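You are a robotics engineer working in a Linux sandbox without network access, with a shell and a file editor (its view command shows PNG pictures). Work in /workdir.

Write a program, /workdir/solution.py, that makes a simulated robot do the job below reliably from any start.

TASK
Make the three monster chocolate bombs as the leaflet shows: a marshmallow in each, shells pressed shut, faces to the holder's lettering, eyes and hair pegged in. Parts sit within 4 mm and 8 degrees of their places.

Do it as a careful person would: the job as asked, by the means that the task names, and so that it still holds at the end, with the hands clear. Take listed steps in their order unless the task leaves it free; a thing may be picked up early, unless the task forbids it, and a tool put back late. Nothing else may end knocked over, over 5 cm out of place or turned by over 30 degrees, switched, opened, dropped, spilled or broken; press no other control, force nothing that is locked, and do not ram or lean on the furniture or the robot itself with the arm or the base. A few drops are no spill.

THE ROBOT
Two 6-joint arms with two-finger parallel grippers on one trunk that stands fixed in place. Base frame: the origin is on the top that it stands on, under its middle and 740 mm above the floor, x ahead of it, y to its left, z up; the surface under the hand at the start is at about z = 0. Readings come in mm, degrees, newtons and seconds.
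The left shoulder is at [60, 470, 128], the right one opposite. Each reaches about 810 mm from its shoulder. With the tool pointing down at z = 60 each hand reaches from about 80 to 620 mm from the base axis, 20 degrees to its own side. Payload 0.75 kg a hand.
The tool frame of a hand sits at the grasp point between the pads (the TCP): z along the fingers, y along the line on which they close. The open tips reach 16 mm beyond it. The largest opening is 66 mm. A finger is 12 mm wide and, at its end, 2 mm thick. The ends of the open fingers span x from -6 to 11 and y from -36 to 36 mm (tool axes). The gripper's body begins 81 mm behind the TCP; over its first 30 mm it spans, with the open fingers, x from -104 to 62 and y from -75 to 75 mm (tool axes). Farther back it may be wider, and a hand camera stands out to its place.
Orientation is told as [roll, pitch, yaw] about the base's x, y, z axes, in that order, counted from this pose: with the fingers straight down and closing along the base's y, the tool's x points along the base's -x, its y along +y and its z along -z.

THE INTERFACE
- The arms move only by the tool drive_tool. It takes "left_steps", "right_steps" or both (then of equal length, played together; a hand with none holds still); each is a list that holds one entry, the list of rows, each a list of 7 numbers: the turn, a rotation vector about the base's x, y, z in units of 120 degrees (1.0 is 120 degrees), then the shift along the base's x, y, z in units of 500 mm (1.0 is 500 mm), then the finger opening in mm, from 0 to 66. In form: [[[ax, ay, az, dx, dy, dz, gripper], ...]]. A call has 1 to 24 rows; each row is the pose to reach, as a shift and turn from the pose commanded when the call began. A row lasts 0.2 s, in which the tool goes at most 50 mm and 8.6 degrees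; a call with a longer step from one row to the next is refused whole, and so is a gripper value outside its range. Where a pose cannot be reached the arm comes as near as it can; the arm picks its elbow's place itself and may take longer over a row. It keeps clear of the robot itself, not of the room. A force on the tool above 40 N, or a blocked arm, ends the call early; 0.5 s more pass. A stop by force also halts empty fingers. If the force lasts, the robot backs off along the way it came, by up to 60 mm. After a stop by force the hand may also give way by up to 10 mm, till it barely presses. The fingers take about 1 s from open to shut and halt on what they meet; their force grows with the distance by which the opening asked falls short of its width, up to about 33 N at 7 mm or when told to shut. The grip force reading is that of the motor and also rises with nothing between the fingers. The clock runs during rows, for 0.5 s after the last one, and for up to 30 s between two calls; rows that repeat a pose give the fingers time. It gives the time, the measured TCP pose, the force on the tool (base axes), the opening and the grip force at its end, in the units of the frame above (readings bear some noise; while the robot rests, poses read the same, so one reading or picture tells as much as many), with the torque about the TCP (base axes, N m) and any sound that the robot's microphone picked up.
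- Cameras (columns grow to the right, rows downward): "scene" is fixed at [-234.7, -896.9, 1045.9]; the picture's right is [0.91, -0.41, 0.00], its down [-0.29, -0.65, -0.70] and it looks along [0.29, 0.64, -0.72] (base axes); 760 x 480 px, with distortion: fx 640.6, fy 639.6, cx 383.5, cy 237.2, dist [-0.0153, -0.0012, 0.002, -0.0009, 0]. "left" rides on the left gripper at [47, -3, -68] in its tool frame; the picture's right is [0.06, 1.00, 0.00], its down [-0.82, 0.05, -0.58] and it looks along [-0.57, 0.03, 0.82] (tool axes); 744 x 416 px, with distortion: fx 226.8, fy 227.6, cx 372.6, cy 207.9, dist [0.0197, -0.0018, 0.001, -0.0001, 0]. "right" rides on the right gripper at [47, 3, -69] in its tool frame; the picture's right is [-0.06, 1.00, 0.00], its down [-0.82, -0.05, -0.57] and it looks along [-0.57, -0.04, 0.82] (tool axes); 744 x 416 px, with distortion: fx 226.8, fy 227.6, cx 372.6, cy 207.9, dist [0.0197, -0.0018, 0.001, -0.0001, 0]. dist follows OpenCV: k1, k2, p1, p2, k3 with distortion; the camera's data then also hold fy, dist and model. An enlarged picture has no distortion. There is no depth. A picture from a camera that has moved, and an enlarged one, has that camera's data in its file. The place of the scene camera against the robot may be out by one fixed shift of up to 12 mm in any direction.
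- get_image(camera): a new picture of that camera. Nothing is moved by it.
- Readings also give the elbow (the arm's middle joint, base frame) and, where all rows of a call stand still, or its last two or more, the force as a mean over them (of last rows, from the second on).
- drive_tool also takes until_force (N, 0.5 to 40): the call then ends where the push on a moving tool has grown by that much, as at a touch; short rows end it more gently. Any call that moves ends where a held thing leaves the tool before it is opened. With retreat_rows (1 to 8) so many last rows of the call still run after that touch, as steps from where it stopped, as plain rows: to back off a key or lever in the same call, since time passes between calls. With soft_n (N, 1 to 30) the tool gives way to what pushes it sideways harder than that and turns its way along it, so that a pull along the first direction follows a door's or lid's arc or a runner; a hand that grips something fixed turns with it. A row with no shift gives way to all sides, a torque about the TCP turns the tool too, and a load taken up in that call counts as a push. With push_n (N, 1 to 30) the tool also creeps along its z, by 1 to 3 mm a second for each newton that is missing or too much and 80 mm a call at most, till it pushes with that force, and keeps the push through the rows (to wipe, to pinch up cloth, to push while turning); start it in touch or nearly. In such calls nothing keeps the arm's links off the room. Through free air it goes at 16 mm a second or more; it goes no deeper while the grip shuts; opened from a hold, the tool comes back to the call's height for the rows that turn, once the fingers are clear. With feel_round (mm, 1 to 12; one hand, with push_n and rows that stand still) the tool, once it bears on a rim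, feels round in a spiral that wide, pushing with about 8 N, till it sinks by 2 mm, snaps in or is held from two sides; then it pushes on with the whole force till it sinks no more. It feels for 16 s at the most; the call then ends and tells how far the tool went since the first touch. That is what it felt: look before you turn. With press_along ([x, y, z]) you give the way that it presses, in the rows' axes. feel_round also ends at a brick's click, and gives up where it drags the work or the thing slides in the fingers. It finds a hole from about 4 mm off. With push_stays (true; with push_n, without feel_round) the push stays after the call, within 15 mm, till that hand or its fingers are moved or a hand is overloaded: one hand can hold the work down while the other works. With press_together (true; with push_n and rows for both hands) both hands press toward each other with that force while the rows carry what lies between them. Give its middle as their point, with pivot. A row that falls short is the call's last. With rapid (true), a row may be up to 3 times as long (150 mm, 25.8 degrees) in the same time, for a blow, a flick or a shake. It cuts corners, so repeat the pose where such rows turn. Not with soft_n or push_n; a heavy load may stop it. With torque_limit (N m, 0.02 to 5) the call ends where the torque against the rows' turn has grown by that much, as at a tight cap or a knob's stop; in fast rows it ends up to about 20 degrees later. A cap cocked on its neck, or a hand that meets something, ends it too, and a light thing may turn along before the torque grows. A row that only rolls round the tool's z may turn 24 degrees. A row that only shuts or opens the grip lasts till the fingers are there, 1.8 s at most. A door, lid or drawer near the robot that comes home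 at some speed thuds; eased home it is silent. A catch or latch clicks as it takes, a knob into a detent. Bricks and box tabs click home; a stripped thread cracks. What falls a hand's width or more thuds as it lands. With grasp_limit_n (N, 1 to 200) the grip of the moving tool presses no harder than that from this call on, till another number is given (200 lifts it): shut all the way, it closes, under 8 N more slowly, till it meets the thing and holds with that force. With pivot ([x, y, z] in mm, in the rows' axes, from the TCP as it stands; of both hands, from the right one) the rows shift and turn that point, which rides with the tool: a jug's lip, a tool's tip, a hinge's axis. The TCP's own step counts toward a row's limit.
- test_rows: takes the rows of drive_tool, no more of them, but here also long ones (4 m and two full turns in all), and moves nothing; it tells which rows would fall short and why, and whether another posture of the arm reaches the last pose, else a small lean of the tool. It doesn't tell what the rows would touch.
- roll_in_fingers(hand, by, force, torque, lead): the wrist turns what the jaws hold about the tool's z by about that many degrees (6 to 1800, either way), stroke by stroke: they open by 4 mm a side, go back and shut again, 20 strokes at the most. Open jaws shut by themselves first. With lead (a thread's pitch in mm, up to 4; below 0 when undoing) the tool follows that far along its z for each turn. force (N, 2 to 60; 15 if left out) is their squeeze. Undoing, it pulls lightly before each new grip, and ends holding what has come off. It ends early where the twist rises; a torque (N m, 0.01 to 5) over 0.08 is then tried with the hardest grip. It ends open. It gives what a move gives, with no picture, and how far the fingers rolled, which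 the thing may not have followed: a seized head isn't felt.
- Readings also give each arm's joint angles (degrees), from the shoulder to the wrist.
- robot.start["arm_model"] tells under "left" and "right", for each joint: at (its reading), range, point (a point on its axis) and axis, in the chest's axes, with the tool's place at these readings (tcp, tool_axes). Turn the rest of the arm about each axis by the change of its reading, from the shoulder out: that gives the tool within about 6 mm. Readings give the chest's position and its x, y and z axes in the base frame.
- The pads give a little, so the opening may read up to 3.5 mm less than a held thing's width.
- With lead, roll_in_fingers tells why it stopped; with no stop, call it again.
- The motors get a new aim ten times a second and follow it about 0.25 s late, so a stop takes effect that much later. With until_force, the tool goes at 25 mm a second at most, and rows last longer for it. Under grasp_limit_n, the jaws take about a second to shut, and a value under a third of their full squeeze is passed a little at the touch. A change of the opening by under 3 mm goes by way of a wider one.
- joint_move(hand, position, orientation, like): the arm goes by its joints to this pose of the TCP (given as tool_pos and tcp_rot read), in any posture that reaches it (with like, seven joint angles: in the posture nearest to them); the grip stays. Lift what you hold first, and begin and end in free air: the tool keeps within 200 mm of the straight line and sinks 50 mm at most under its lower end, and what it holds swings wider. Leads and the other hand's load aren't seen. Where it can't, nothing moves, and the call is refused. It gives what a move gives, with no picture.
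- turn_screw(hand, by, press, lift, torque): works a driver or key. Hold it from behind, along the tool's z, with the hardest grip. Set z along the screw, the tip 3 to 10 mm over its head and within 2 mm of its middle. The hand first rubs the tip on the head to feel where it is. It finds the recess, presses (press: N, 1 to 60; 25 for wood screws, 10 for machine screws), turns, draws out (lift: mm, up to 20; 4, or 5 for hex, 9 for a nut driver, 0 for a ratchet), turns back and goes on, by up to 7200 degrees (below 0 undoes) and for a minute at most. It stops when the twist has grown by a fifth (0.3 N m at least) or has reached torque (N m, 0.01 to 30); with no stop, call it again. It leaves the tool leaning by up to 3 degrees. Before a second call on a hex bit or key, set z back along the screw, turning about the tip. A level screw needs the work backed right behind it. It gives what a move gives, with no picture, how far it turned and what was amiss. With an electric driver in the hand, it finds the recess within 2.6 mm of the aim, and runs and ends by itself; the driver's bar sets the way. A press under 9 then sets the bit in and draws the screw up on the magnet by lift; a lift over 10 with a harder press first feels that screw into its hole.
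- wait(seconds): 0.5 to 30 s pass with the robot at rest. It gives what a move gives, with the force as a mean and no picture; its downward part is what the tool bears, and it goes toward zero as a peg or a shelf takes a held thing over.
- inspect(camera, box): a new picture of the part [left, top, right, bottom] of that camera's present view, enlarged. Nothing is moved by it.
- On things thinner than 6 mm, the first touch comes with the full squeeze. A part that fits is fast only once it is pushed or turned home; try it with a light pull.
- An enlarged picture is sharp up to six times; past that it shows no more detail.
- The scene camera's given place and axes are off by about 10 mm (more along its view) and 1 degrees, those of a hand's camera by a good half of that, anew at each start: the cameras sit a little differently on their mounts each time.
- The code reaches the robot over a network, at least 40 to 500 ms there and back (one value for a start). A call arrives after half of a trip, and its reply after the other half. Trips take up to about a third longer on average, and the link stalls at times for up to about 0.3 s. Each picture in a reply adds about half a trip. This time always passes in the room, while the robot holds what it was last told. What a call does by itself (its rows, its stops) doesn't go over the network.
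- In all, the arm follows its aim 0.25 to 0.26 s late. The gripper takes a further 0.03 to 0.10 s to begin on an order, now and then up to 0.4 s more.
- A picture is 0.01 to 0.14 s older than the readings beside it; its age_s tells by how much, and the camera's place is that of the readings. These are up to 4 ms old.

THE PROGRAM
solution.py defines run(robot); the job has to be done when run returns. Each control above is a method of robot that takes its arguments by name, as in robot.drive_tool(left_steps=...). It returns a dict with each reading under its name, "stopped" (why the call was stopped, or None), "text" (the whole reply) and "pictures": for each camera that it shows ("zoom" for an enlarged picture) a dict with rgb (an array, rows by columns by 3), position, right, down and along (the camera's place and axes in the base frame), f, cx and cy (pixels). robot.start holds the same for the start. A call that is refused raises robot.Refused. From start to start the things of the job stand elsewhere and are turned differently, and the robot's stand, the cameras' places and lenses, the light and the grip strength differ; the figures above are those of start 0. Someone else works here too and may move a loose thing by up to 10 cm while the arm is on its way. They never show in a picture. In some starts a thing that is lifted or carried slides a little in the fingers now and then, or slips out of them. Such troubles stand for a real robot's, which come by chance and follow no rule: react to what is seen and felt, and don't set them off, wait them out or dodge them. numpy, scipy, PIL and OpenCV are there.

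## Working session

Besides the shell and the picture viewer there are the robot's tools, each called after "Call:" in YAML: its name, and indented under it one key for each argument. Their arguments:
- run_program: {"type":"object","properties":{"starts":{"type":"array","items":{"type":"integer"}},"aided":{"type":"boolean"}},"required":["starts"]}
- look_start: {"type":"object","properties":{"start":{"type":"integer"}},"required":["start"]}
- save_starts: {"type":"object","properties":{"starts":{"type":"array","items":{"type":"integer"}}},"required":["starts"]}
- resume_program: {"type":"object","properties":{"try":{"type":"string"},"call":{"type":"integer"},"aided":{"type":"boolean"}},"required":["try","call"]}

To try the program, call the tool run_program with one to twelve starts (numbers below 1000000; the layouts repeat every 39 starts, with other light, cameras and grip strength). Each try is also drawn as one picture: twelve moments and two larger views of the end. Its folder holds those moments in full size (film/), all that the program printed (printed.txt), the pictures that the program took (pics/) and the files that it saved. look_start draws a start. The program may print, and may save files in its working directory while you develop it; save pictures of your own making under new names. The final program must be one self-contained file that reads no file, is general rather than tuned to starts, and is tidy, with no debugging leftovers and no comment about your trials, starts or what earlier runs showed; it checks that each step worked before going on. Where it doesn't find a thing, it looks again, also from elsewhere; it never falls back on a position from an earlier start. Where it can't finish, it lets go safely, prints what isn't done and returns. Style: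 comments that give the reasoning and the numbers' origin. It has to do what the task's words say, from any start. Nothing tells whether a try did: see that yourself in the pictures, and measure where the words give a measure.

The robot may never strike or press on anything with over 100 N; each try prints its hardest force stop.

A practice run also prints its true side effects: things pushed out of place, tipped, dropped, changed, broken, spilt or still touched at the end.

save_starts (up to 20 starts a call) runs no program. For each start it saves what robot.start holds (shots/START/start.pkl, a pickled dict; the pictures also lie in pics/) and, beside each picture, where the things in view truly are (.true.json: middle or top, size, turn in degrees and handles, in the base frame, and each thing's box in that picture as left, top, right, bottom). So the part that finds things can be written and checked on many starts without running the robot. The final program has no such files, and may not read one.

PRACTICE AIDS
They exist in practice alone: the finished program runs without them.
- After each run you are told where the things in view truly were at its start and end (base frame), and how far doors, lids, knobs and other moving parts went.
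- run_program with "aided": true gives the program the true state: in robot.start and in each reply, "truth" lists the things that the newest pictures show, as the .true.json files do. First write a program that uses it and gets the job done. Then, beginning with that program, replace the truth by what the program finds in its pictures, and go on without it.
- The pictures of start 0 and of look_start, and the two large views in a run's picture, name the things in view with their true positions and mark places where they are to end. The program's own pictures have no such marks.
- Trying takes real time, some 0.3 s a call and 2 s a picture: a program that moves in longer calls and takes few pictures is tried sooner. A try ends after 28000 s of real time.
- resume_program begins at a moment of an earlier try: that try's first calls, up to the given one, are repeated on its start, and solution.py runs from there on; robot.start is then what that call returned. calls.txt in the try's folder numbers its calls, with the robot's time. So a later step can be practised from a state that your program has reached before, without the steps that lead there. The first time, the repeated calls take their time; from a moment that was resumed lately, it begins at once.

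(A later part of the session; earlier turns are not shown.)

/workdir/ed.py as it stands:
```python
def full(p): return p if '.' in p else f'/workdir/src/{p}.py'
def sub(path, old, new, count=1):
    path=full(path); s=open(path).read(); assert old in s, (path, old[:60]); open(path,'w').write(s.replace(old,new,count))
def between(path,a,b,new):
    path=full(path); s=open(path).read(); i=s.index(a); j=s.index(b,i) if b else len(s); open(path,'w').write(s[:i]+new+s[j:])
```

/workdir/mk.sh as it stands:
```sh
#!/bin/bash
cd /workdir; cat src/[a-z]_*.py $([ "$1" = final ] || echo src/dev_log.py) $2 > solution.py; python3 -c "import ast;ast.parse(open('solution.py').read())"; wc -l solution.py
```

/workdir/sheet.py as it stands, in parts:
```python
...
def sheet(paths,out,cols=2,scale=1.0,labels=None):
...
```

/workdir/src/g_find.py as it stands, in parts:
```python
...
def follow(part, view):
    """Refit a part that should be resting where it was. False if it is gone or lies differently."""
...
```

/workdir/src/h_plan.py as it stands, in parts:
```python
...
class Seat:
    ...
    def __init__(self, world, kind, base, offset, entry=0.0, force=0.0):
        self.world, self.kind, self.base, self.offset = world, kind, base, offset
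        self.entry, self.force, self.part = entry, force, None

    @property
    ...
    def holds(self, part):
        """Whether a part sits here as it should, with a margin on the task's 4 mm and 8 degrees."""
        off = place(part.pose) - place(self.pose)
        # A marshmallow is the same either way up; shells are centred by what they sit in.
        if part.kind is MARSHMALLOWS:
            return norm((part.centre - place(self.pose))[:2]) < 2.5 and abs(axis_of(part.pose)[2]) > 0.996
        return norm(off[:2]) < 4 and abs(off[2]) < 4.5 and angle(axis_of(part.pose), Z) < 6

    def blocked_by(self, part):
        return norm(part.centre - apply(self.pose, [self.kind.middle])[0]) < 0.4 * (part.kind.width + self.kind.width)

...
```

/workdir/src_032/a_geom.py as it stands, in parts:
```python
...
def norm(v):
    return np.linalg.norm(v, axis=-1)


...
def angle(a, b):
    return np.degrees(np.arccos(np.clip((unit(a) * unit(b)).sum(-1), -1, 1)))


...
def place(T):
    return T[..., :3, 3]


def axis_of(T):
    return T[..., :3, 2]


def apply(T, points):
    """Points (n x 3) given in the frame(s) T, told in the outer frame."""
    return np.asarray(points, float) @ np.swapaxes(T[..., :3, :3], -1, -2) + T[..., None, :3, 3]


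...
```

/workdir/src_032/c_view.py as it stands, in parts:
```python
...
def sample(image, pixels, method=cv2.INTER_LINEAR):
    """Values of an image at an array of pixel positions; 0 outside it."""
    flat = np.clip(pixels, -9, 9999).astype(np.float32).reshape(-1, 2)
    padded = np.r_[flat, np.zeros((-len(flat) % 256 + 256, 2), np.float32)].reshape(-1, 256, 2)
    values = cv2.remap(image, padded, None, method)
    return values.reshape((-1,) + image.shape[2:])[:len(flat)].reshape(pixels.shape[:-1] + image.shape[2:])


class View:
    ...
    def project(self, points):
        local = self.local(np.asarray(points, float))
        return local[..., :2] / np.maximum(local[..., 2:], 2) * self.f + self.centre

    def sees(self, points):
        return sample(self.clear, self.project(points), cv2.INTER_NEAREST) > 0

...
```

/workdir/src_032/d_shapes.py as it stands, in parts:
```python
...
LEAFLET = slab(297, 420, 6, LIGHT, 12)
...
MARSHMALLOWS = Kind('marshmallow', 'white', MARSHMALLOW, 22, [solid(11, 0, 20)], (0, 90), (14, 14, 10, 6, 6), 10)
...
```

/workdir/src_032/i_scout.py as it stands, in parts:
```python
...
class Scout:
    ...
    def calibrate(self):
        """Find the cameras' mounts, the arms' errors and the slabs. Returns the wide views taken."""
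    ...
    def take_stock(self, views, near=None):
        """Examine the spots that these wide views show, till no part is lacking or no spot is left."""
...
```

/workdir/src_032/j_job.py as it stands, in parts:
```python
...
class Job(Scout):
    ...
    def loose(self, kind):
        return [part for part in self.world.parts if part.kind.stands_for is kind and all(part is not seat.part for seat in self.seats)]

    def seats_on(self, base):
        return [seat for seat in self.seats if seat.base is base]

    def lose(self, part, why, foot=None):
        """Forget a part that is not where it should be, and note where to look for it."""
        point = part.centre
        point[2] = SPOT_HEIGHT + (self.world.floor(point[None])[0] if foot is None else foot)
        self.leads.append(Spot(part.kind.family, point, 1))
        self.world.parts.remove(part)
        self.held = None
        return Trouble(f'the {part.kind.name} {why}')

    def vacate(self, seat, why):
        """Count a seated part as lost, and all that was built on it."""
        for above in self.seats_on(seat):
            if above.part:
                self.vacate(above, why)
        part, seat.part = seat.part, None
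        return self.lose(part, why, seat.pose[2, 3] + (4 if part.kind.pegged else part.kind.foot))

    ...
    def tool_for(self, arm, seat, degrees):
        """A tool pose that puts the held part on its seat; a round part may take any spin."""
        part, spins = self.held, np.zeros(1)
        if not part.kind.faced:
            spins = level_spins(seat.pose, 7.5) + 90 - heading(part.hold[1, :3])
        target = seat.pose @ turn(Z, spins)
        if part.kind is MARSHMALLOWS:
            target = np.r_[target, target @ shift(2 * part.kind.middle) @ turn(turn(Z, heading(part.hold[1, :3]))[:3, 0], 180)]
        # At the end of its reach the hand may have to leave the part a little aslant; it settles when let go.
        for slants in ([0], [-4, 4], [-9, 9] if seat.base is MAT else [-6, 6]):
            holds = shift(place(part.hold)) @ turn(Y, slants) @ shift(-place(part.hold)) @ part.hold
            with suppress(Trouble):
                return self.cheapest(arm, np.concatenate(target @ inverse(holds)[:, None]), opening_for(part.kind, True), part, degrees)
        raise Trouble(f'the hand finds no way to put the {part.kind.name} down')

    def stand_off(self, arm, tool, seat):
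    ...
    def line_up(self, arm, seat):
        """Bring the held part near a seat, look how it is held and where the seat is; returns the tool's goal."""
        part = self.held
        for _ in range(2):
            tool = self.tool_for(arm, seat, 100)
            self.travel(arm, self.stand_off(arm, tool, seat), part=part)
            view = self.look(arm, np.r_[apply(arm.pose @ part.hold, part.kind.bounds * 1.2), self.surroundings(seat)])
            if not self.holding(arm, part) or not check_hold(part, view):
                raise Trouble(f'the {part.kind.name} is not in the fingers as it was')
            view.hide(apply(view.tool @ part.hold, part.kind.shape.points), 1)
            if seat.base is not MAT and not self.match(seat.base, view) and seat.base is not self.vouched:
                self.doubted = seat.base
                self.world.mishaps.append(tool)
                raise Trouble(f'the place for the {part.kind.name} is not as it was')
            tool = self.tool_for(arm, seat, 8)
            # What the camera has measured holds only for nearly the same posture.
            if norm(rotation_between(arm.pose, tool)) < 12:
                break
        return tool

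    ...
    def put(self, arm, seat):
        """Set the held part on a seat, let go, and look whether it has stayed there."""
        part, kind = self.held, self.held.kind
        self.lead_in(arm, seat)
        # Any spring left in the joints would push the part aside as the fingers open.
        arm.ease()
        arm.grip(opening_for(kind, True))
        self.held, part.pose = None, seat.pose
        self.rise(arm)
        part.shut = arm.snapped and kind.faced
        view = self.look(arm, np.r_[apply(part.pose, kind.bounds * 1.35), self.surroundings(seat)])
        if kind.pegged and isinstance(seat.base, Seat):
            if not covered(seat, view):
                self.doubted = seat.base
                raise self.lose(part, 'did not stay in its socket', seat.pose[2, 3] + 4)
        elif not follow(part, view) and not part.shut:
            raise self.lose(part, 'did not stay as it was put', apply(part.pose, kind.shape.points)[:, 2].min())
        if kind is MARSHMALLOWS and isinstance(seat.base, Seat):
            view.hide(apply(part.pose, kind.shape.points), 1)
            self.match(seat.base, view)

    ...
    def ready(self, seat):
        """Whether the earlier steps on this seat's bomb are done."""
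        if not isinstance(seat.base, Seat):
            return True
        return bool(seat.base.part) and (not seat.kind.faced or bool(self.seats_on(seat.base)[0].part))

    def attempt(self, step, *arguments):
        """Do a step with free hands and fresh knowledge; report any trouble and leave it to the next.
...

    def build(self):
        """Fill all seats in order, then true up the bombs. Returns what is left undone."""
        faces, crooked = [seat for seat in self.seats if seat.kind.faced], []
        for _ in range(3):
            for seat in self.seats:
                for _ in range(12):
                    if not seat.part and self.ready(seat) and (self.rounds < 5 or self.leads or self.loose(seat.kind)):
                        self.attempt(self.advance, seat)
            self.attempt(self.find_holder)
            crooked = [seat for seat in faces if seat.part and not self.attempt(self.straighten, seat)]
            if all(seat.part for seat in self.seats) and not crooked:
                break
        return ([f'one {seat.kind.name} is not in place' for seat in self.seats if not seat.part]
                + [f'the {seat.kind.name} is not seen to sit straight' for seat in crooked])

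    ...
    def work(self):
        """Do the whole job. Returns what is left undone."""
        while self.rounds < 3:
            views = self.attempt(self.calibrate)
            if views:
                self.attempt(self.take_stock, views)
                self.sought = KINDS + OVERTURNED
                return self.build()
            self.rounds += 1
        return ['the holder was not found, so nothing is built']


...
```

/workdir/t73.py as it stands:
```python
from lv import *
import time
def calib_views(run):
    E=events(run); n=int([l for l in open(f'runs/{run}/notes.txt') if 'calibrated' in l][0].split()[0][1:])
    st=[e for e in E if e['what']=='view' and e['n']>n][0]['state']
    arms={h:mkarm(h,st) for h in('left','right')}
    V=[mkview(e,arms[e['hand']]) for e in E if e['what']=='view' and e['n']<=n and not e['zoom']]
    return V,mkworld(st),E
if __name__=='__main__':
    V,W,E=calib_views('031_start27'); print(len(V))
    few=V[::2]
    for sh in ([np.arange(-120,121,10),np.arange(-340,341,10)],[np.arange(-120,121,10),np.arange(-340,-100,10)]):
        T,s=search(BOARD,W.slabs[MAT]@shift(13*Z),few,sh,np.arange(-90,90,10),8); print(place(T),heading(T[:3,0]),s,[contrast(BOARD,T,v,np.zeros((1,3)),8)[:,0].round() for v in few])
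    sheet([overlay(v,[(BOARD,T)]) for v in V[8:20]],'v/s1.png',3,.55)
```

View /workdir/v/s1.png

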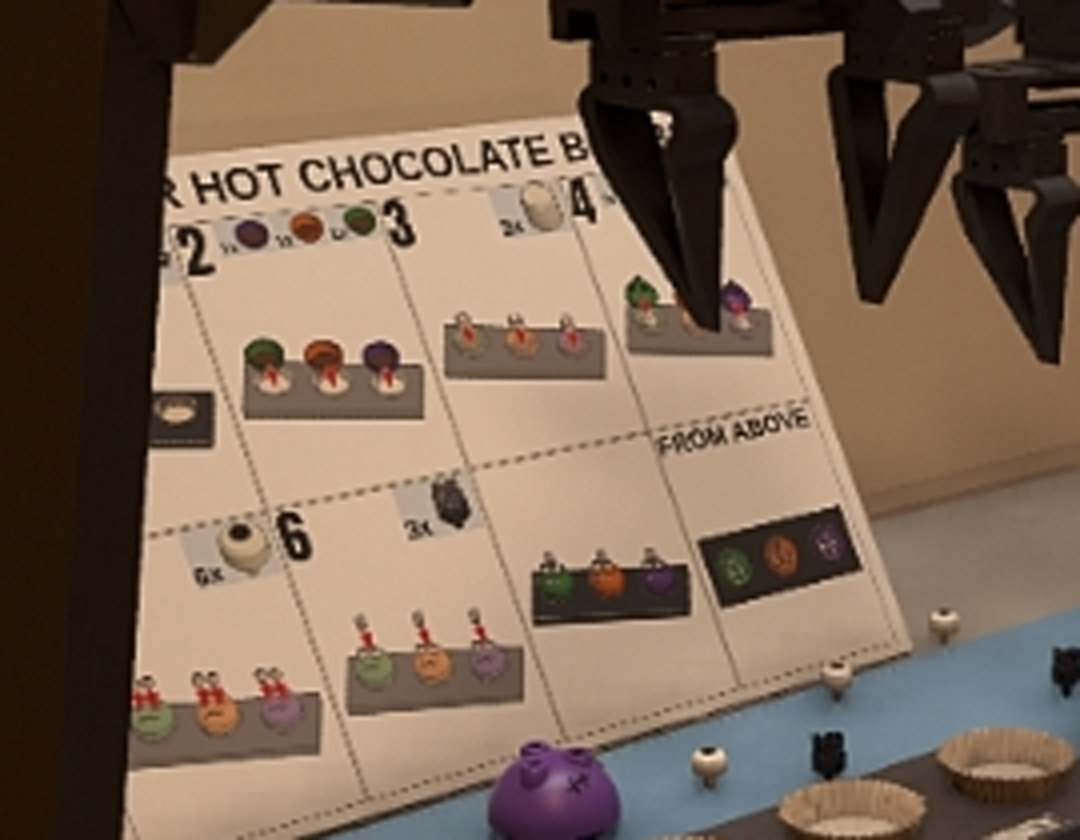

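```bash
cd /workdir && cat > t82.py <<'E'
from t73 import *
done={}; ims=[]; lab=[]
for d in sorted(glob.glob('runs/0[23]*'))[::-1]:
    k=int(d.split('start')[1])%39
    if k in done: continue
    try: V,W,E=calib_views(d[5:])
    except Exception: continue
    T=W.slabs[LEAFLET]
    u,v=np.meshgrid(np.linspace(20,-215,260),np.linspace(-30,-125,105)); P=apply(T,np.c_[v.ravel(),u.ravel(),np.zeros(u.size)])
    vw=max(V,key=lambda w:w.sees(P[::37]).mean()*np.sqrt(np.ptp(w.project(P[::37]),axis=0).clip(0,250).prod()))
    im=sample(vw.rgb,vw.project(P)).reshape(105,260,3); done[k]=bgr(im,.6)
ks=sorted(done); print(len(ks),[k for k in range(39) if k not in done]); sheet([done[k] for k in ks],'v/s1.png',5,1,ks)
E
python3 t82.py
```

```text
39 []
```

View /workdir/v/s1.png

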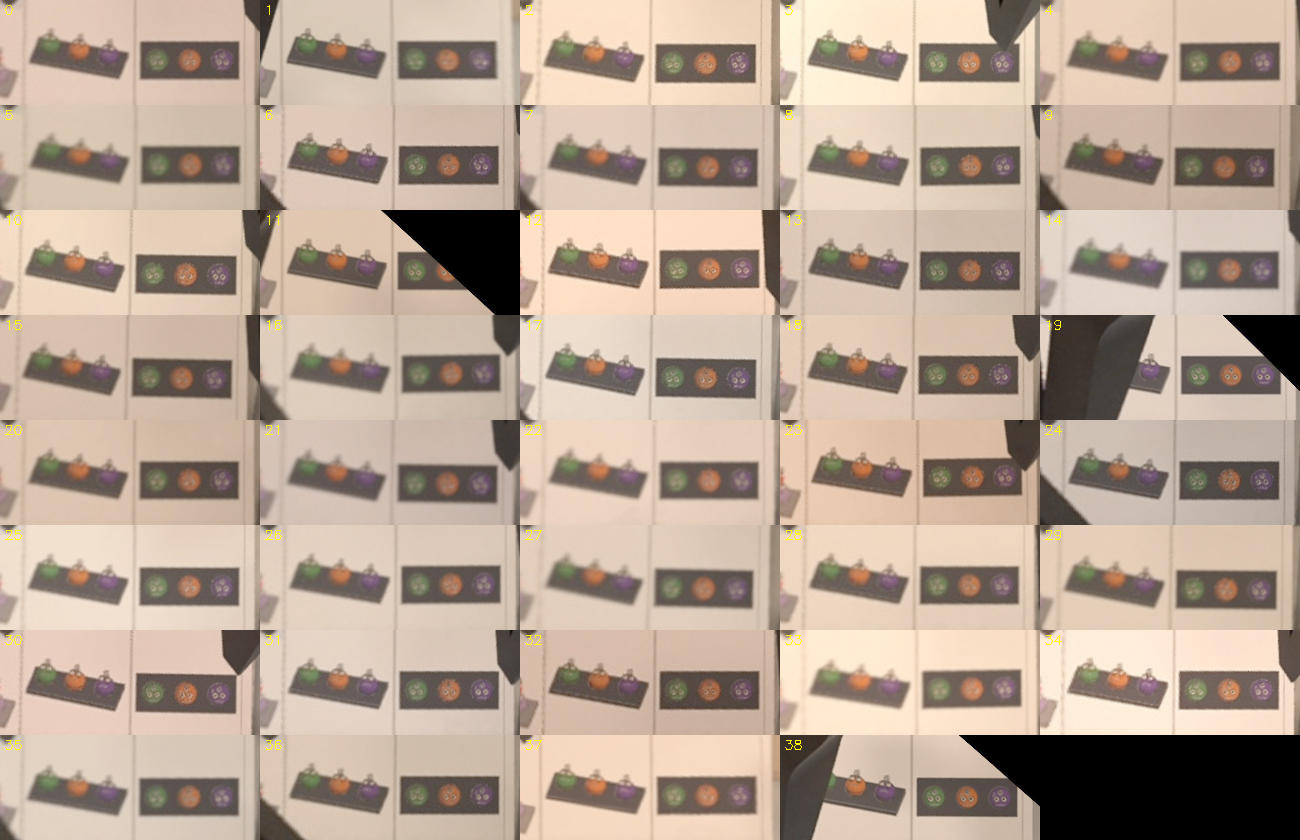

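```bash
cd /workdir && python3 - <<'E'
from ed import *
sub('h_plan','''        self.entry, self.force, self.part = entry, force, None
''','''        self.entry, self.force, self.part, self.tries = entry, force, None, 0
''')
between('h_plan','''        off = place(part.pose) - place(self.pose)
''','''    def blocked_by''','''        if part.kind is MARSHMALLOWS:
            # It is the same either way up, and may slide by 2 mm when the face goes on, so it is centred finely.
            allowed = 3.4 if part is self.part else min(1.4 + 0.4 * self.tries, 3.4)
            return norm((part.centre - place(self.pose))[:2]) < allowed and abs(axis_of(part.pose)[2]) > 0.996
        # Shells are centred by what they sit in.
        off = place(part.pose) - place(self.pose)
        return norm(off[:2]) < 4 and abs(off[2]) < 4.5 and angle(axis_of(part.pose), Z) < 6

''')
sub('j_job','''        self.held, part.pose = None, seat.pose
''','''        self.held, part.pose = None, seat.pose
        seat.tries += 1
''')
sub('j_job','''        self.world.parts.remove(part)
        self.held = None
''','''        self.world.parts.remove(part)
        if part is self.held:
            self.held = None
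''')
sub('j_job','''            tool = self.tool_for(arm, seat, 8)
''','''            if seat.kind.faced and isinstance(seat.base, Seat):
                # This is the last chance to see the marshmallow.
                filling = self.seats_on(seat.base)[0]
                if not (follow(filling.part, view) and filling.holds(filling.part)):
                    raise self.vacate(filling, 'has moved in its shell')
            tool = self.tool_for(arm, seat, 8)
''')
between('j_job','''    def build(self):''','''            self.attempt(self.find_holder)''','''    def due(self, seat):
        """Whether a seat can be worked on; after five searches of the table a missing part is given up."""
        return not seat.part and self.ready(seat) and bool(self.rounds < 5 or self.leads or self.loose(seat.kind))

    def build(self):
        """Fill the seats, always the earliest step first, then true up the bombs. Returns what is left undone."""
        faces, crooked = [seat for seat in self.seats if seat.kind.faced], []
        for _ in range(3):
            turns = [seat for seat in self.seats for _ in range(12)]
            while seat := next(filter(self.due, turns), None):
                turns.remove(seat)
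                self.attempt(self.advance, seat)
''')
E
grep -n "resting_places\|isinstance(seat.base, Seat)\|isinstance(base, Seat)" src/j_job.py
```

```text
65:        if not isinstance(base, Seat):
135:                goal = resting_places(self.world, self.arms, part, part.kind.steady)[0]
236:        if isinstance(seat.base, Seat):
254:            if seat.kind.faced and isinstance(seat.base, Seat):
290:            if seat.kind.pegged and isinstance(seat.base, Seat) and self.lifts_bomb(arm, seat):
315:        if kind.pegged and isinstance(seat.base, Seat):
321:        if kind is MARSHMALLOWS and isinstance(seat.base, Seat):
437:        if not isinstance(seat.base, Seat):
```

```bash
cd /workdir && diff <(cat src_032/[a-z]_*.py) <(cat src/[a-z]_*.py) | head -120
```

```text
1104c1104
<     turns = (turn(tilts[norm(tilts) <= most_tilt])[:, None] @ turn(Z, np.arange(0, 360, 4))).reshape(-1, 4, 4)
---
>     poses = shift(place(T)) @ turn(tilts[norm(tilts) <= most_tilt]) @ turn(Z, np.arange(0, 360, 4))[:, None]
1106c1106
<     points, scores = apply(shift(place(T)) @ turns, marks), 0
---
>     scores = np.zeros(poses.shape[:2])
1111,1113c1111,1115
<         facing = angle(points - place(T), place(view.pose) - points) < 80
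<         scores = scores + (sample(darkness, view.project(points)) * facing).mean(1)
<     return shift(place(T)) @ turns[np.argmax(scores)]
---
>         for row, tilted in zip(scores, poses):
>             points = apply(tilted, marks)
>             facing = angle(points - place(T), place(view.pose) - points) < 80
>             row += (sample(darkness, view.project(points)) * facing).mean(1)
>     return poses.reshape(-1, 4, 4)[scores.argmax()]
1280c1282
<         self.entry, self.force, self.part = entry, force, None
---
>         self.entry, self.force, self.part, self.tries = entry, force, None, 0
1288,1289d1289
<         off = place(part.pose) - place(self.pose)
<         # A marshmallow is the same either way up; shells are centred by what they sit in.
1291c1291,1295
<             return norm((part.centre - place(self.pose))[:2]) < 2.5 and abs(axis_of(part.pose)[2]) > 0.996
---
>             # It is the same either way up, and may slide by 2 mm when the face goes on, so it is centred finely.
>             allowed = 3.4 if part is self.part else min(1.4 + 0.4 * self.tries, 3.4)
>             return norm((part.centre - place(self.pose))[:2]) < allowed and abs(axis_of(part.pose)[2]) > 0.996
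>         # Shells are centred by what they sit in.
>         off = place(part.pose) - place(self.pose)
1694c1698,1699
<         self.held = None
---
>         if part is self.held:
>             self.held = None
1897a1903,1907
>             if seat.kind.faced and isinstance(seat.base, Seat):
>                 # This is the last chance to see the marshmallow.
>                 filling = self.seats_on(seat.base)[0]
>                 if not (follow(filling.part, view) and filling.holds(filling.part)):
>                     raise self.vacate(filling, 'has moved in its shell')
1949a1960
>         seat.tries += 1
2090a2102,2105
>     def due(self, seat):
>         """Whether a seat can be worked on; after five searches of the table a missing part is given up."""
>         return not seat.part and self.ready(seat) and bool(self.rounds < 5 or self.leads or self.loose(seat.kind))
> 
2092c2107
<         """Fill all seats in order, then true up the bombs. Returns what is left undone."""
---
>         """Fill the seats, always the earliest step first, then true up the bombs. Returns what is left undone."""
2095,2098c2110,2113
<             for seat in self.seats:
<                 for _ in range(12):
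<                     if not seat.part and self.ready(seat) and (self.rounds < 5 or self.leads or self.loose(seat.kind)):
<                         self.attempt(self.advance, seat)
---
>             turns = [seat for seat in self.seats for _ in range(12)]
>             while seat := next(filter(self.due, turns), None):
>                 turns.remove(seat)
>                 self.attempt(self.advance, seat)
```

```bash
cd /workdir && python3 - <<'E'
from ed import *
sub('j_job','''            views = self.attempt(self.calibrate)
            if views:
                self.attempt(self.take_stock, views)
''','''            self.attempt(lambda: self.take_stock(self.calibrate()))
            if LEAFLET in self.world.slabs:
''')
E
./mk.sh; cp -r src src_034
```

```text
2269 solution.py
```

Call:
run_program:
  starts: [78,79,80,81,84,85,88,90,91,92]
  aided: true

```text
start 78: the program ran to its end; ended at 1486 s after 797 calls; force stops 0; side effects: none; picture: runs/034_start78/film.png
truly, at the start (base frame, mm): case holder middle [229.0, 24.0, 26.0], turned 57.0 degrees; green bottom shell middle [104.0, 269.0, 12.0], turned 124.0 degrees; large marshmallow middle [430.0, 8.0, 22.0], turned 68.0 degrees; pegged candy eye middle [417.0, -323.0, 21.0], turned -25.0 degrees; hair tuft middle [436.0, -191.0, 24.0], turned 165.0 degrees; orange bottom shell middle [207.0, 236.0, 24.0], turned -179.0 degrees; pegged candy eye middle [284.0, -465.0, 6.0], turned 28.0 degrees; pegged candy eye middle [209.0, -354.0, 21.0], turned -116.0 degrees; hair tuft middle [277.0, -309.0, 24.0], turned 57.0 degrees; purple bottom shell middle [400.0, 395.0, 24.0], turned 53.0 degrees; large marshmallow middle [343.0, -330.0, 22.0], turned -158.0 degrees; pegged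 candy eye middle [320.0, -380.0, 21.0], turned 92.0 degrees; pegged candy eye middle [158.0, -148.0, 21.0], turned 177.0 degrees; hair tuft middle [350.0, -367.0, 24.0], turned -159.0 degrees; green face shell middle [420.0, 265.0, 29.0], turned 89.0 degrees; orange face shell middle [206.0, 354.0, 29.0], turned 58.0 degrees
truly, at the end (base frame, mm): case holder middle [229.0, 24.0, 26.0], turned 57.0 degrees; green bottom shell middle [184.0, -48.0, 38.0], turned 125.0 degrees; pegged candy eye middle [272.0, 85.0, 78.0], turned 122.0 degrees; pegged candy eye middle [182.0, -58.0, 78.0], turned 158.0 degrees; hair tuft middle [218.0, 30.0, 81.0], turned 54.0 degrees; orange bottom shell middle [229.0, 23.0, 38.0], turned -179.0 degrees; pegged candy eye middle [282.0, 101.0, 78.0], turned -17.0 degrees; pegged candy eye middle [227.0, 12.0, 78.0], turned -79.0 degrees; hair tuft middle [263.0, 103.0, 81.0], turned -69.0 degrees; purple bottom shell middle [274.0, 96.0, 38.0], turned 51.0 degrees; pegged candy eye middle [238.0, 28.0, 78.0], turned 22.0 degrees; pegged candy eye middle [192.0, -42.0, 78.0], turned 95.0 degrees; hair tuft middle [173.0, -40.0, 81.0], turned 67.0 degrees; green face shell middle [184.0, -48.0, 60.0], turned 55.0 degrees; orange face shell middle [229.0, 23.0, 60.0], turned 57.0 degrees; purple face shell middle [274.0, 96.0, 60.0], turned 57.0 degrees
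All three bombs are made.
VERDICT off (2.1, 'eye') tilt 0 yaws [-1, -2, -1] unseen 3 troubles 1

start 79: the program ran to its end; ended at 2028 s after 1049 calls; force stops 0; side effects: none; picture: runs/034_start79/film.png
truly, at the start (base frame, mm): case holder middle [328.0, 23.0, 26.0], turned 18.0 degrees; green bottom shell middle [122.0, 154.0, 18.0], turned -110.0 degrees; large marshmallow middle [491.0, -230.0, 10.0], turned 41.0 degrees; pegged candy eye middle [184.0, -222.0, 21.0], turned 175.0 degrees; pegged candy eye middle [328.0, -335.0, 21.0], turned -85.0 degrees; hair tuft middle [366.0, -90.0, 24.0], turned 80.0 degrees; orange bottom shell middle [314.0, 292.0, 24.0], turned -34.0 degrees; large marshmallow middle [274.0, -116.0, 22.0], turned -154.0 degrees; pegged candy eye middle [455.0, -172.0, 21.0], turned 120.0 degrees; pegged candy eye middle [350.0, -154.0, 21.0], turned 13.0 degrees; hair tuft middle [149.0, -249.0, 24.0], turned 58.0 degrees; purple bottom shell middle [301.0, 391.0, 24.0], turned 13.0 degrees; large marshmallow middle [459.0, -352.0, 22.0], turned -52.0 degrees; pegged candy eye middle [156.0, 10.0, 21.0], turned -53.0 degrees; hair tuft middle [146.0, -136.0, 24.0], turned 63.0 degrees; green face shell middle [428.0, 380.0, 29.0], turned -168.0 degrees
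truly, at the end (base frame, mm): case holder middle [311.0, -30.0, 26.0], turned 17.0 degrees; green bottom shell middle [231.0, -56.0, 38.0], turned -91.0 degrees; pegged candy eye middle [184.0, -222.0, 21.0], turned 175.0 degrees; pegged candy eye middle [304.0, -38.0, 78.0], turned -22.0 degrees; hair tuft middle [366.0, -90.0, 24.0], turned 80.0 degrees; orange bottom shell middle [312.0, -31.0, 38.0], turned -53.0 degrees; pegged candy eye middle [322.0, -32.0, 78.0], turned 137.0 degrees; pegged candy eye middle [241.0, -57.0, 78.0], turned 9.0 degrees; hair tuft middle [227.0, -43.0, 81.0], turned -132.0 degrees; purple bottom shell middle [393.0, -5.0, 38.0], turned -110.0 degrees; pegged candy eye middle [223.0, -63.0, 78.0], turned -110.0 degrees; hair tuft middle [308.0, -19.0, 81.0], turned -142.0 degrees; green face shell middle [231.0, -56.0, 60.0], turned 17.0 degrees; orange face shell middle [312.0, -31.0, 60.0], turned 16.0 degrees; purple face shell middle [393.0, -6.0, 63.0], turned 18.0 degrees
Not done: one purple bottom shell is not in place; one marshmallow is not in place; one pu
VERDICT off (171.7, 'marsh') tilt 0 yaws [0, 1, 15] unseen 0 troubles 3

start 80: the program ran to its end; ended at 1247 s after 680 calls; force stops 0; side effects: none; picture: runs/034_start80/film.png
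truly, at the start (base frame, mm): case holder middle [334.0, -12.0, 26.0], turned 78.0 degrees; green bottom shell middle [334.0, 176.0, 24.0], turned -169.0 degrees; large marshmallow middle [110.0, -88.0, 11.0], turned -87.0 degrees; pegged candy eye middle [372.0, -349.0, 21.0], turned 100.0 degrees; pegged candy eye middle [408.0, -475.0, 8.0], turned 131.0 degrees; hair tuft middle [448.0, -110.0, 24.0], turned -138.0 degrees; orange bottom shell middle [425.0, 213.0, 24.0], turned -26.0 degrees; large marshmallow middle [210.0, -63.0, 22.0], turned 45.0 degrees; pegged candy eye middle [439.0, -215.0, 21.0], turned 12.0 degrees; pegged candy eye middle [189.0, 30.0, 21.0], turned 62.0 degrees; hair tuft middle [199.0, -323.0, 24.0], turned 121.0 degrees; purple bottom shell middle [108.0, 272.0, 12.0], turned 95.0 degrees; pegged candy eye middle [211.0, -143.0, 21.0], turned -162.0 degrees; pegged candy eye middle [480.0, -297.0, 9.0], turned 17.0 degrees; hair tuft middle [362.0, -187.0, 19.0], turned -88.0 degrees; green face shell middle [426.0, 351.0, 29.0], turned -87.0 degrees
truly, at the end (base frame, mm): case holder middle [389.0, -31.0, 26.0], turned 80.0 degrees; green bottom shell middle [374.0, -116.0, 38.0], turned 106.0 degrees; large marshmallow middle [404.0, 53.0, 45.0], turned -33.0 degrees; pegged candy eye middle [376.0, -126.0, 78.0], turned 76.0 degrees; pegged candy eye middle [407.0, 43.0, 78.0], turned -168.0 degrees; hair tuft middle [377.0, -30.0, 81.0], turned -123.0 degrees; orange bottom shell middle [390.0, -33.0, 38.0], turned -69.0 degrees; large marshmallow middle [373.0, -118.0, 45.0], turned 44.0 degrees; pegged candy eye middle [379.0, -108.0, 78.0], turned -110.0 degrees; pegged candy eye middle [410.0, 62.0, 78.0],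 turned 89.0 degrees; hair tuft middle [361.0, -114.0, 81.0], turned -59.0 degrees; purple bottom shell middle [405.0, 53.0, 38.0], turned 91.0 degrees; pegged candy eye middle [392.0, -42.0, 78.0], turned -92.0 degrees; pegged candy eye middle [396.0, -24.0, 78.0], turned 86.0 degrees; hair tuft middle [391.0, 56.0, 81.0], turned -135.0 degrees; green face shell middle [374.0, -116.0, 60.0], turned 79.0 degrees
All three bombs are made.
VERDICT off (85.3, 'marsh') tilt 0 yaws [0, -1, 0] unseen 1 troubles 3

start 81: the program ran to its end; ended at 1152 s after 649 calls; force stops 0; side effects: none; picture: runs/034_start81/film.png
truly, at the start (base frame, mm): case holder middle [313.0, -13.0, 26.0], turned -95.0 degrees; green bottom shell middle [167.0, -2.0, 24.0], turned -88.0 degrees; large marshmallow middle [170.0, -343.0, 22.0], turned 23.0 degrees; pegged candy eye middle [230.0, -13.0, 21.0], turned 69.0 degrees; pegged candy eye middle [397.0, -109.0, 21.0], turned 131.0 degrees; hair tuft middle [179.0, -247.0, 24.0], turned -94.0 degrees; orange bottom shell middle [323.0, 190.0, 24.0], turned -50.0 degrees; large marshmallow middle [154.0, -159.0, 22.0], turned 179.0 degrees; pegged candy eye middle [252.0, -446.0, 7.0], turned 3.0 degrees; pegged candy eye middle [403.0, -30.0, 21.0], turned 143.0 degrees; hair tuft middle [107.0, -58.0, 12.0], turned 34.0 degrees; purple bottom shell middle [155.0, 172.0, 24.0], turned 143.0 degrees; large marshmallow middle [455.0, -146.0, 22.0], turned 151.0 degrees; pegged candy eye middle [321.0, -154.0, 21.0], turned -147.0 degrees; pegged candy eye middle [192.0, -303.0, 21.0], turned 36.0 degrees; hair tuft middle [478.0, -339.0, 12.0], turned 110.0 degrees
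truly, at the end (base frame, mm): case holder middle [313.0, -13.0, 26.0], turned -95.0 degrees; pegged candy eye middle [314.0, 62.0, 78.0], turned 161.0 degrees; pegged candy eye middle [311.0, -4.0, 78.0], turned 140.0 degrees; hair tuft middle [320.0, -99.0, 81.0], turned -52.0 degrees; orange bottom shell middle [314.0, -13.0, 38.0], turned -51.0 degrees; pegged candy eye middle [302.0, -107.0, 78.0], turned -70.0 degrees; pegged candy eye middle [315.0, 81.0, 78.0], turned 93.0 degrees; hair tuft middle [331.0, 71.0, 81.0], turned 14.0 degrees; purple bottom shell middle [306.0, -98.0, 38.0], turned 16.0 degrees; pegged candy eye middle [303.0, -89.0, 78.0], turned 172.0 degrees; pegged candy eye middle [309.0, -22.0, 78.0], turned 98.0 degrees; hair tuft middle [327.0, -15.0, 81.0], turned -61.0 degrees; green face shell middle [318.0, 72.0, 60.0], turned -93.0 degrees; orange face shell middle [314.0, -13.0, 60.0], turned -96.0 degrees; purple face shell middle [306.0, -98.0, 60.0], turned -94.0 degrees
All three bombs are made.
VERDICT off (2.6, 'tuft') tilt 0 yaws [3, -2, 2] unseen 3 troubles 0

start 84: the program ran to its end; ended at 1256 s after 638 calls; force stops 0; side effects: none; picture: runs/034_start84/film.png
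truly, at the start (base frame, mm): case holder middle [290.0, 8.0, 26.0], turned -90.0 degrees; green bottom shell middle [194.0, 110.0, 24.0], turned -102.0 degrees; large marshmallow middle [375.0, -15.0, 22.0], turned 78.0 degrees; pegged candy eye middle [324.0, -338.0, 21.0], turned 131.0 degrees; pegged candy eye middle [416.0, -208.0, 21.0], turned -68.0 degrees; hair tuft middle [156.0, -257.0, 24.0], turned -120.0 degrees; orange bottom shell middle [343.0, 310.0, 24.0], turned 45.0 degrees; large marshmallow middle [445.0, -288.0, 22.0], turned 38.0 degrees; pegged candy eye middle [321.0, -238.0, 26.0], turned 0.0 degrees; pegged candy eye middle [379.0, -269.0, 21.0], turned 169.0 degrees; hair tuft middle [143.0, -69.0, 24.0], turned 123.0 degrees; purple bottom shell middle [148.0, 205.0, 24.0], turned 46.0 degrees; large marshmallow middle [196.0, -350.0, 22.0], turned -126.0 degrees; pegged candy eye middle [328.0, -151.0, 21.0], turned 59.0 degrees; pegged candy eye middle [108.0, -33.0, 9.0], turned -21.0 degrees; hair tuft middle [113.0, -228.0, 12.0], turned -170.0 degrees
truly, at the end (base frame, mm): case holder middle [290.0, 8.0, 26.0], turned -90.0 degrees; green bottom shell middle [290.0, 94.0, 38.0], turned -104.0 degrees; pegged candy eye middle [286.0, -1.0, 78.0], turned 118.0 degrees; pegged candy eye middle [287.0, 18.0, 78.0], turned -68.0 degrees; hair tuft middle [303.0, 7.0, 81.0], turned -144.0 degrees; orange bottom shell middle [290.0, 8.0, 38.0], turned 43.0 degrees; pegged candy eye middle [285.0, -69.0, 78.0], turned 54.0 degrees; pegged candy eye middle [285.0, -88.0, 78.0], turned -90.0 degrees; hair tuft middle [303.0, 94.0, 81.0], turned -81.0 degrees; purple bottom shell middle [289.0, -78.0, 38.0], turned 52.0 degrees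; pegged candy eye middle [286.0, 104.0, 78.0], turned 147.0 degrees; pegged candy eye middle [285.0, 85.0, 78.0], turned -82.0 degrees; hair tuft middle [303.0, -78.0, 81.0], turned -5.0 degrees; green face shell middle [290.0, 94.0, 60.0], turned -93.0 degrees; orange face shell middle [290.0, 8.0, 60.0], turned -93.0 degrees; purple face shell middle [289.0, -78.0, 60.0], turned -90.0 degrees
All three bombs are made.
VERDICT off (1.7, 'eye') tilt 0 yaws [-2, -4, 1] unseen 3 troubles 1

start 85: the program ran to its end; ended at 1236 s after 593 calls; force stops 0; side effects: none; picture: runs/034_start85/film.png
truly, at the start (base frame, mm): case holder middle [220.0, 100.0, 26.0], turned 5.0 degrees; green bottom shell middle [493.0, 321.0, 12.0], turned 125.0 degrees; large marshmallow middle [434.0, -89.0, 22.0], turned -126.0 degrees; pegged candy eye middle [263.0, -348.0, 21.0], turned -99.0 degrees; pegged candy eye middle [374.0, -315.0, 21.0], turned -75.0 degrees; hair tuft middle [297.0, -312.0, 24.0], turned 76.0 degrees; orange bottom shell middle [243.0, 305.0, 24.0], turned -175.0 degrees; large marshmallow middle [426.0, -250.0, 22.0], turned -54.0 degrees; pegged candy eye middle [208.0, -94.0, 21.0], turned -62.0 degrees; pegged candy eye middle [203.0, -350.0, 21.0], turned -102.0 degrees; hair tuft middle [197.0, -165.0, 24.0], turned 109.0 degrees; purple bottom shell middle [262.0, -109.0, 24.0], turned 9.0 degrees; large marshmallow middle [405.0, 17.0, 22.0], turned -24.0 degrees; pegged candy eye middle [480.0, -261.0, 9.0], turned 78.0 degrees; pegged candy eye middle [152.0, -10.0, 21.0], turned -87.0 degrees; hair tuft middle [388.0, -20.0, 24.0], turned 9.0 degrees
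truly, at the end (base frame, mm): case holder middle [220.0, 100.0, 26.0], turned 5.0 degrees; green bottom shell middle [135.0, 93.0, 38.0], turned 125.0 degrees; pegged candy eye middle [230.0, 99.0, 78.0], turned -116.0 degrees; pegged candy eye middle [145.0, 90.0, 78.0], turned -72.0 degrees; hair tuft middle [134.0, 107.0, 81.0], turned 79.0 degrees; orange bottom shell middle [221.0, 102.0, 38.0], turned -173.0 degrees; pegged candy eye middle [297.0, 104.0, 78.0], turned 4.0 degrees; pegged candy eye middle [211.0, 97.0, 78.0], turned 85.0 degrees; hair tuft middle [305.0, 122.0, 81.0], turned 87.0 degrees; purple bottom shell middle [306.0, 109.0, 38.0], turned 5.0 degrees; pegged candy eye middle [125.0, 88.0, 78.0], turned 79.0 degrees; pegged candy eye middle [316.0, 106.0, 78.0], turned -32.0 degrees; hair tuft middle [220.0, 115.0, 81.0], turned 20.0 degrees; green face shell middle [135.0, 93.0, 60.0], turned 4.0 degrees; orange face shell middle [221.0, 102.0, 60.0], turned 5.0 degrees; purple face shell middle [306.0, 109.0, 60.0], turned 4.0 degrees
All three bombs are made.
VERDICT off (2.5, 'eye') tilt 0 yaws [-1, -1, 1] unseen 3 troubles 0

start 88: the program ran to its end; ended at 1141 s after 621 calls; force stops 0; side effects: none; picture: runs/034_start88/film.png
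truly, at the start (base frame, mm): case holder middle [312.0, 59.0, 26.0], turned -19.0 degrees; green bottom shell middle [197.0, 353.0, 24.0], turned 22.0 degrees; large marshmallow middle [441.0, -166.0, 22.0], turned 70.0 degrees; pegged candy eye middle [195.0, -160.0, 21.0], turned -141.0 degrees; pegged candy eye middle [285.0, -148.0, 21.0], turned -81.0 degrees; hair tuft middle [423.0, -128.0, 24.0], turned -76.0 degrees; orange bottom shell middle [214.0, 200.0, 24.0], turned 0.0 degrees; large marshmallow middle [301.0, -374.0, 22.0], turned 160.0 degrees; pegged candy eye middle [369.0, -89.0, 21.0], turned -60.0 degrees; pegged candy eye middle [138.0, -323.0, 21.0], turned 116.0 degrees; hair tuft middle [371.0, -341.0, 24.0], turned 82.0 degrees; large marshmallow middle [369.0, -215.0, 22.0], turned 77.0 degrees; pegged candy eye middle [261.0, -55.0, 21.0], turned -49.0 degrees; pegged candy eye middle [354.0, -165.0, 21.0], turned -156.0 degrees; hair tuft middle [318.0, -329.0, 24.0], turned -170.0 degrees; green face shell middle [461.0, 358.0, 29.0], turned 52.0 degrees
truly, at the end (base frame, mm): case holder middle [312.0, 59.0, 26.0], turned -19.0 degrees; green bottom shell middle [231.0, 86.0, 38.0], turned 24.0 degrees; pegged candy eye middle [238.0, 79.0, 78.0], turned 160.0 degrees; pegged candy eye middle [383.0, 30.0, 78.0], turned 43.0 degrees; hair tuft middle [398.0, 42.0, 81.0], turned -147.0 degrees; orange bottom shell middle [312.0, 57.0, 38.0], turned 3.0 degrees; pegged candy eye middle [401.0, 23.0, 78.0], turned -65.0 degrees; pegged candy eye middle [301.0, 57.0, 78.0], turned -70.0 degrees; hair tuft middle [317.0, 70.0, 81.0], turned 30.0 degrees; purple bottom shell middle [393.0, 29.0, 38.0], turned 93.0 degrees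; pegged candy eye middle [220.0, 85.0, 78.0], turned -121.0 degrees; pegged candy eye middle [319.0, 50.0, 78.0], turned 145.0 degrees; hair tuft middle [235.0, 98.0, 81.0], turned 155.0 degrees; green face shell middle [231.0, 86.0, 60.0], turned -19.0 degrees; orange face shell middle [312.0, 57.0, 60.0], turned -21.0 degrees; purple face shell middle [393.0, 29.0, 60.0], turned -21.0 degrees
All three bombs are made.
VERDICT off (85.1, 'marsh') tilt 0 yaws [0, -3, -2] unseen 0 troubles 2

start 90: the program ran to its end; ended at 1110 s after 651 calls; force stops 0; side effects: none; picture: runs/034_start90/film.png
truly, at the start (base frame, mm): case holder middle [340.0, 8.0, 26.0], turned -90.0 degrees; green bottom shell middle [220.0, 312.0, 24.0], turned 162.0 degrees; large marshmallow middle [160.0, -275.0, 11.0], turned 90.0 degrees; pegged candy eye middle [244.0, -231.0, 21.0], turned 170.0 degrees; pegged candy eye middle [422.0, 23.0, 21.0], turned 31.0 degrees; hair tuft middle [265.0, -123.0, 24.0], turned -89.0 degrees; orange bottom shell middle [427.0, 229.0, 24.0], turned 83.0 degrees; large marshmallow middle [223.0, -353.0, 22.0], turned -76.0 degrees; pegged candy eye middle [210.0, -177.0, 21.0], turned 117.0 degrees; pegged candy eye middle [488.0, -40.0, 21.0], turned -42.0 degrees; hair tuft middle [238.0, 8.0, 24.0], turned 105.0 degrees; purple bottom shell middle [244.0, -60.0, 24.0], turned 81.0 degrees; large marshmallow middle [495.0, -356.0, 22.0], turned -21.0 degrees; pegged candy eye middle [218.0, -318.0, 21.0], turned 101.0 degrees; pegged candy eye middle [238.0, -155.0, 21.0], turned 143.0 degrees; hair tuft middle [397.0, -381.0, 24.0], turned 90.0 degrees
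truly, at the end (base frame, mm): case holder middle [340.0, 8.0, 26.0], turned -90.0 degrees; green bottom shell middle [340.0, 92.0, 38.0], turned 153.0 degrees; pegged candy eye middle [336.0, -88.0, 78.0], turned -142.0 degrees; pegged candy eye middle [337.0, 82.0, 78.0], turned 103.0 degrees; hair tuft middle [354.0, 92.0, 81.0], turned 135.0 degrees; orange bottom shell middle [341.0, 7.0, 38.0], turned 71.0 degrees; pegged candy eye middle [337.0, 17.0, 78.0], turned 121.0 degrees; pegged candy eye middle [335.0, -69.0, 78.0], turned -19.0 degrees; hair tuft middle [355.0, 7.0, 81.0], turned 7.0 degrees; purple bottom shell middle [340.0, -78.0, 38.0], turned 83.0 degrees; pegged candy eye middle [337.0, -2.0, 78.0], turned 96.0 degrees; pegged candy eye middle [336.0, 101.0, 78.0], turned 84.0 degrees; hair tuft middle [353.0, -78.0, 81.0], turned -143.0 degrees; green face shell middle [340.0, 92.0, 60.0], turned -87.0 degrees; orange face shell middle [341.0, 7.0, 60.0], turned -91.0 degrees; purple face shell middle [340.0, -78.0, 60.0], turned -90.0 degrees
All three bombs are made.
VERDICT off (2.2, 'marsh') tilt 0 yaws [2, -1, 2] unseen 0 troubles 0

start 91: the program ran to its end; ended at 1322 s after 747 calls; force stops 1, the hardest at 40 N; side effects: none; picture: runs/034_start91/film.png
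truly, at the start (base frame, mm): case holder middle [268.0, 23.0, 26.0], turned -70.0 degrees; green bottom shell middle [381.0, 304.0, 24.0], turned -152.0 degrees; large marshmallow middle [355.0, -168.0, 22.0], turned -13.0 degrees; pegged candy eye middle [431.0, -57.0, 21.0], turned -103.0 degrees; pegged candy eye middle [257.0, -332.0, 21.0], turned 100.0 degrees; hair tuft middle [125.0, -175.0, 12.0], turned -84.0 degrees; orange bottom shell middle [410.0, 156.0, 24.0], turned 36.0 degrees; large marshmallow middle [318.0, -339.0, 22.0], turned 149.0 degrees; pegged candy eye middle [513.0, -289.0, 9.0], turned -79.0 degrees; pegged candy eye middle [155.0, -255.0, 21.0], turned 36.0 degrees; hair tuft middle [273.0, -416.0, 12.0], turned -94.0 degrees; purple bottom shell middle [104.0, 176.0, 12.0], turned 11.0 degrees; pegged candy eye middle [188.0, -334.0, 21.0], turned -17.0 degrees; pegged candy eye middle [118.0, -26.0, 9.0], turned 125.0 degrees; hair tuft middle [270.0, -339.0, 24.0], turned 162.0 degrees; green face shell middle [479.0, 332.0, 24.0], turned 89.0 degrees
truly, at the end (base frame, mm): case holder middle [268.0, 23.0, 26.0], turned -70.0 degrees; green bottom shell middle [239.0, 103.0, 38.0], turned -152.0 degrees; pegged candy eye middle [260.0, 28.0, 78.0], turned -112.0 degrees; pegged candy eye middle [289.0, -48.0, 78.0], turned 21.0 degrees; hair tuft middle [120.0, -190.0, 8.0], turned -15.0 degrees; orange bottom shell middle [268.0, 21.0, 38.0], turned 44.0 degrees; pegged candy eye middle [296.0, -66.0, 78.0], turned -78.0 degrees; pegged candy eye middle [269.0, 11.0, 78.0], turned 22.0 degrees; hair tuft middle [252.0, 107.0, 81.0], turned 120.0 degrees; purple bottom shell middle [297.0, -56.0, 38.0], turned 81.0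 degrees; large marshmallow middle [239.0, 104.0, 45.0], turned 93.0 degrees; pegged candy eye middle [232.0, 110.0, 78.0], turned -48.0 degrees; pegged candy eye middle [239.0, 93.0, 78.0], turned -159.0 degrees; hair tuft middle [280.0, 28.0, 81.0], turned 74.0 degrees; green face shell middle [239.0, 103.0, 60.0], turned -70.0 degrees; orange face shell middle [268.0, 21.0, 60.0], turned -63.0 degrees
CRASH nd s.troubles < 10, 'dev limit'
           ^^^^^^^^^^^^^^^^^^^^^^^^^^^^^^
AssertionError: dev limit

VERDICT off (171.0, 'marsh') tilt 0 yaws [0, 8, 40] unseen 0 troubles 10

start 92: the program ran to its end; ended at 1147 s after 675 calls; force stops 0; side effects: none; picture: runs/034_start92/film.png
truly, at the start (base frame, mm): case holder middle [290.0, 8.0, 26.0], turned -90.0 degrees; green bottom shell middle [388.0, 2.0, 24.0], turned 98.0 degrees; large marshmallow middle [210.0, -144.0, 22.0], turned -51.0 degrees; pegged candy eye middle [421.0, -363.0, 21.0], turned -112.0 degrees; pegged candy eye middle [239.0, -324.0, 21.0], turned 151.0 degrees; hair tuft middle [62.0, -72.0, 8.0], turned 71.0 degrees; orange bottom shell middle [459.0, 329.0, 24.0], turned -167.0 degrees; large marshmallow middle [187.0, -290.0, 22.0], turned -109.0 degrees; pegged candy eye middle [209.0, 33.0, 21.0], turned -77.0 degrees; pegged candy eye middle [344.0, -317.0, 21.0], turned -127.0 degrees; hair tuft middle [296.0, -323.0, 19.0], turned -180.0 degrees; purple bottom shell middle [106.0, 122.0, 12.0], turned 145.0 degrees; large marshmallow middle [490.0, -262.0, 11.0], turned -89.0 degrees; pegged candy eye middle [420.0, -111.0, 21.0], turned -117.0 degrees; pegged candy eye middle [349.0, -413.0, 7.0], turned -180.0 degrees; hair tuft middle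 [170.0, -177.0, 24.0], turned 102.0 degrees
truly, at the end (base frame, mm): case holder middle [290.0, 8.0, 26.0], turned -90.0 degrees; green bottom shell middle [290.0, 92.0, 38.0], turned 100.0 degrees; pegged candy eye middle [286.0, -85.0, 78.0], turned 179.0 degrees; pegged candy eye middle [288.0, 18.0, 78.0], turned 145.0 degrees; hair tuft middle [304.0, -75.0, 81.0], turned -46.0 degrees; orange bottom shell middle [292.0, 8.0, 38.0], turned 161.0 degrees; pegged candy eye middle [286.0, 82.0, 78.0], turned -59.0 degrees; pegged candy eye middle [286.0, -66.0, 78.0], turned -113.0 degrees; hair tuft middle [305.0, 8.0, 81.0], turned 158.0 degrees; purple bottom shell middle [290.0, -75.0, 38.0], turned 149.0 degrees; pegged candy eye middle [287.0, -1.0, 78.0], turned 148.0 degrees; pegged candy eye middle [285.0, 101.0, 78.0], turned -28.0 degrees; hair tuft middle [303.0, 92.0, 81.0], turned -15.0 degrees; green face shell middle [290.0, 92.0, 60.0], turned -87.0 degrees; orange face shell middle [292.0, 8.0, 60.0], turned -92.0 degrees; purple face shell middle [290.0, -75.0, 60.0], turned -90.0 degrees
All three bombs are made.
VERDICT off (2.4, 'eye') tilt 0 yaws [2, -2, 1] unseen 3 troubles 1
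```

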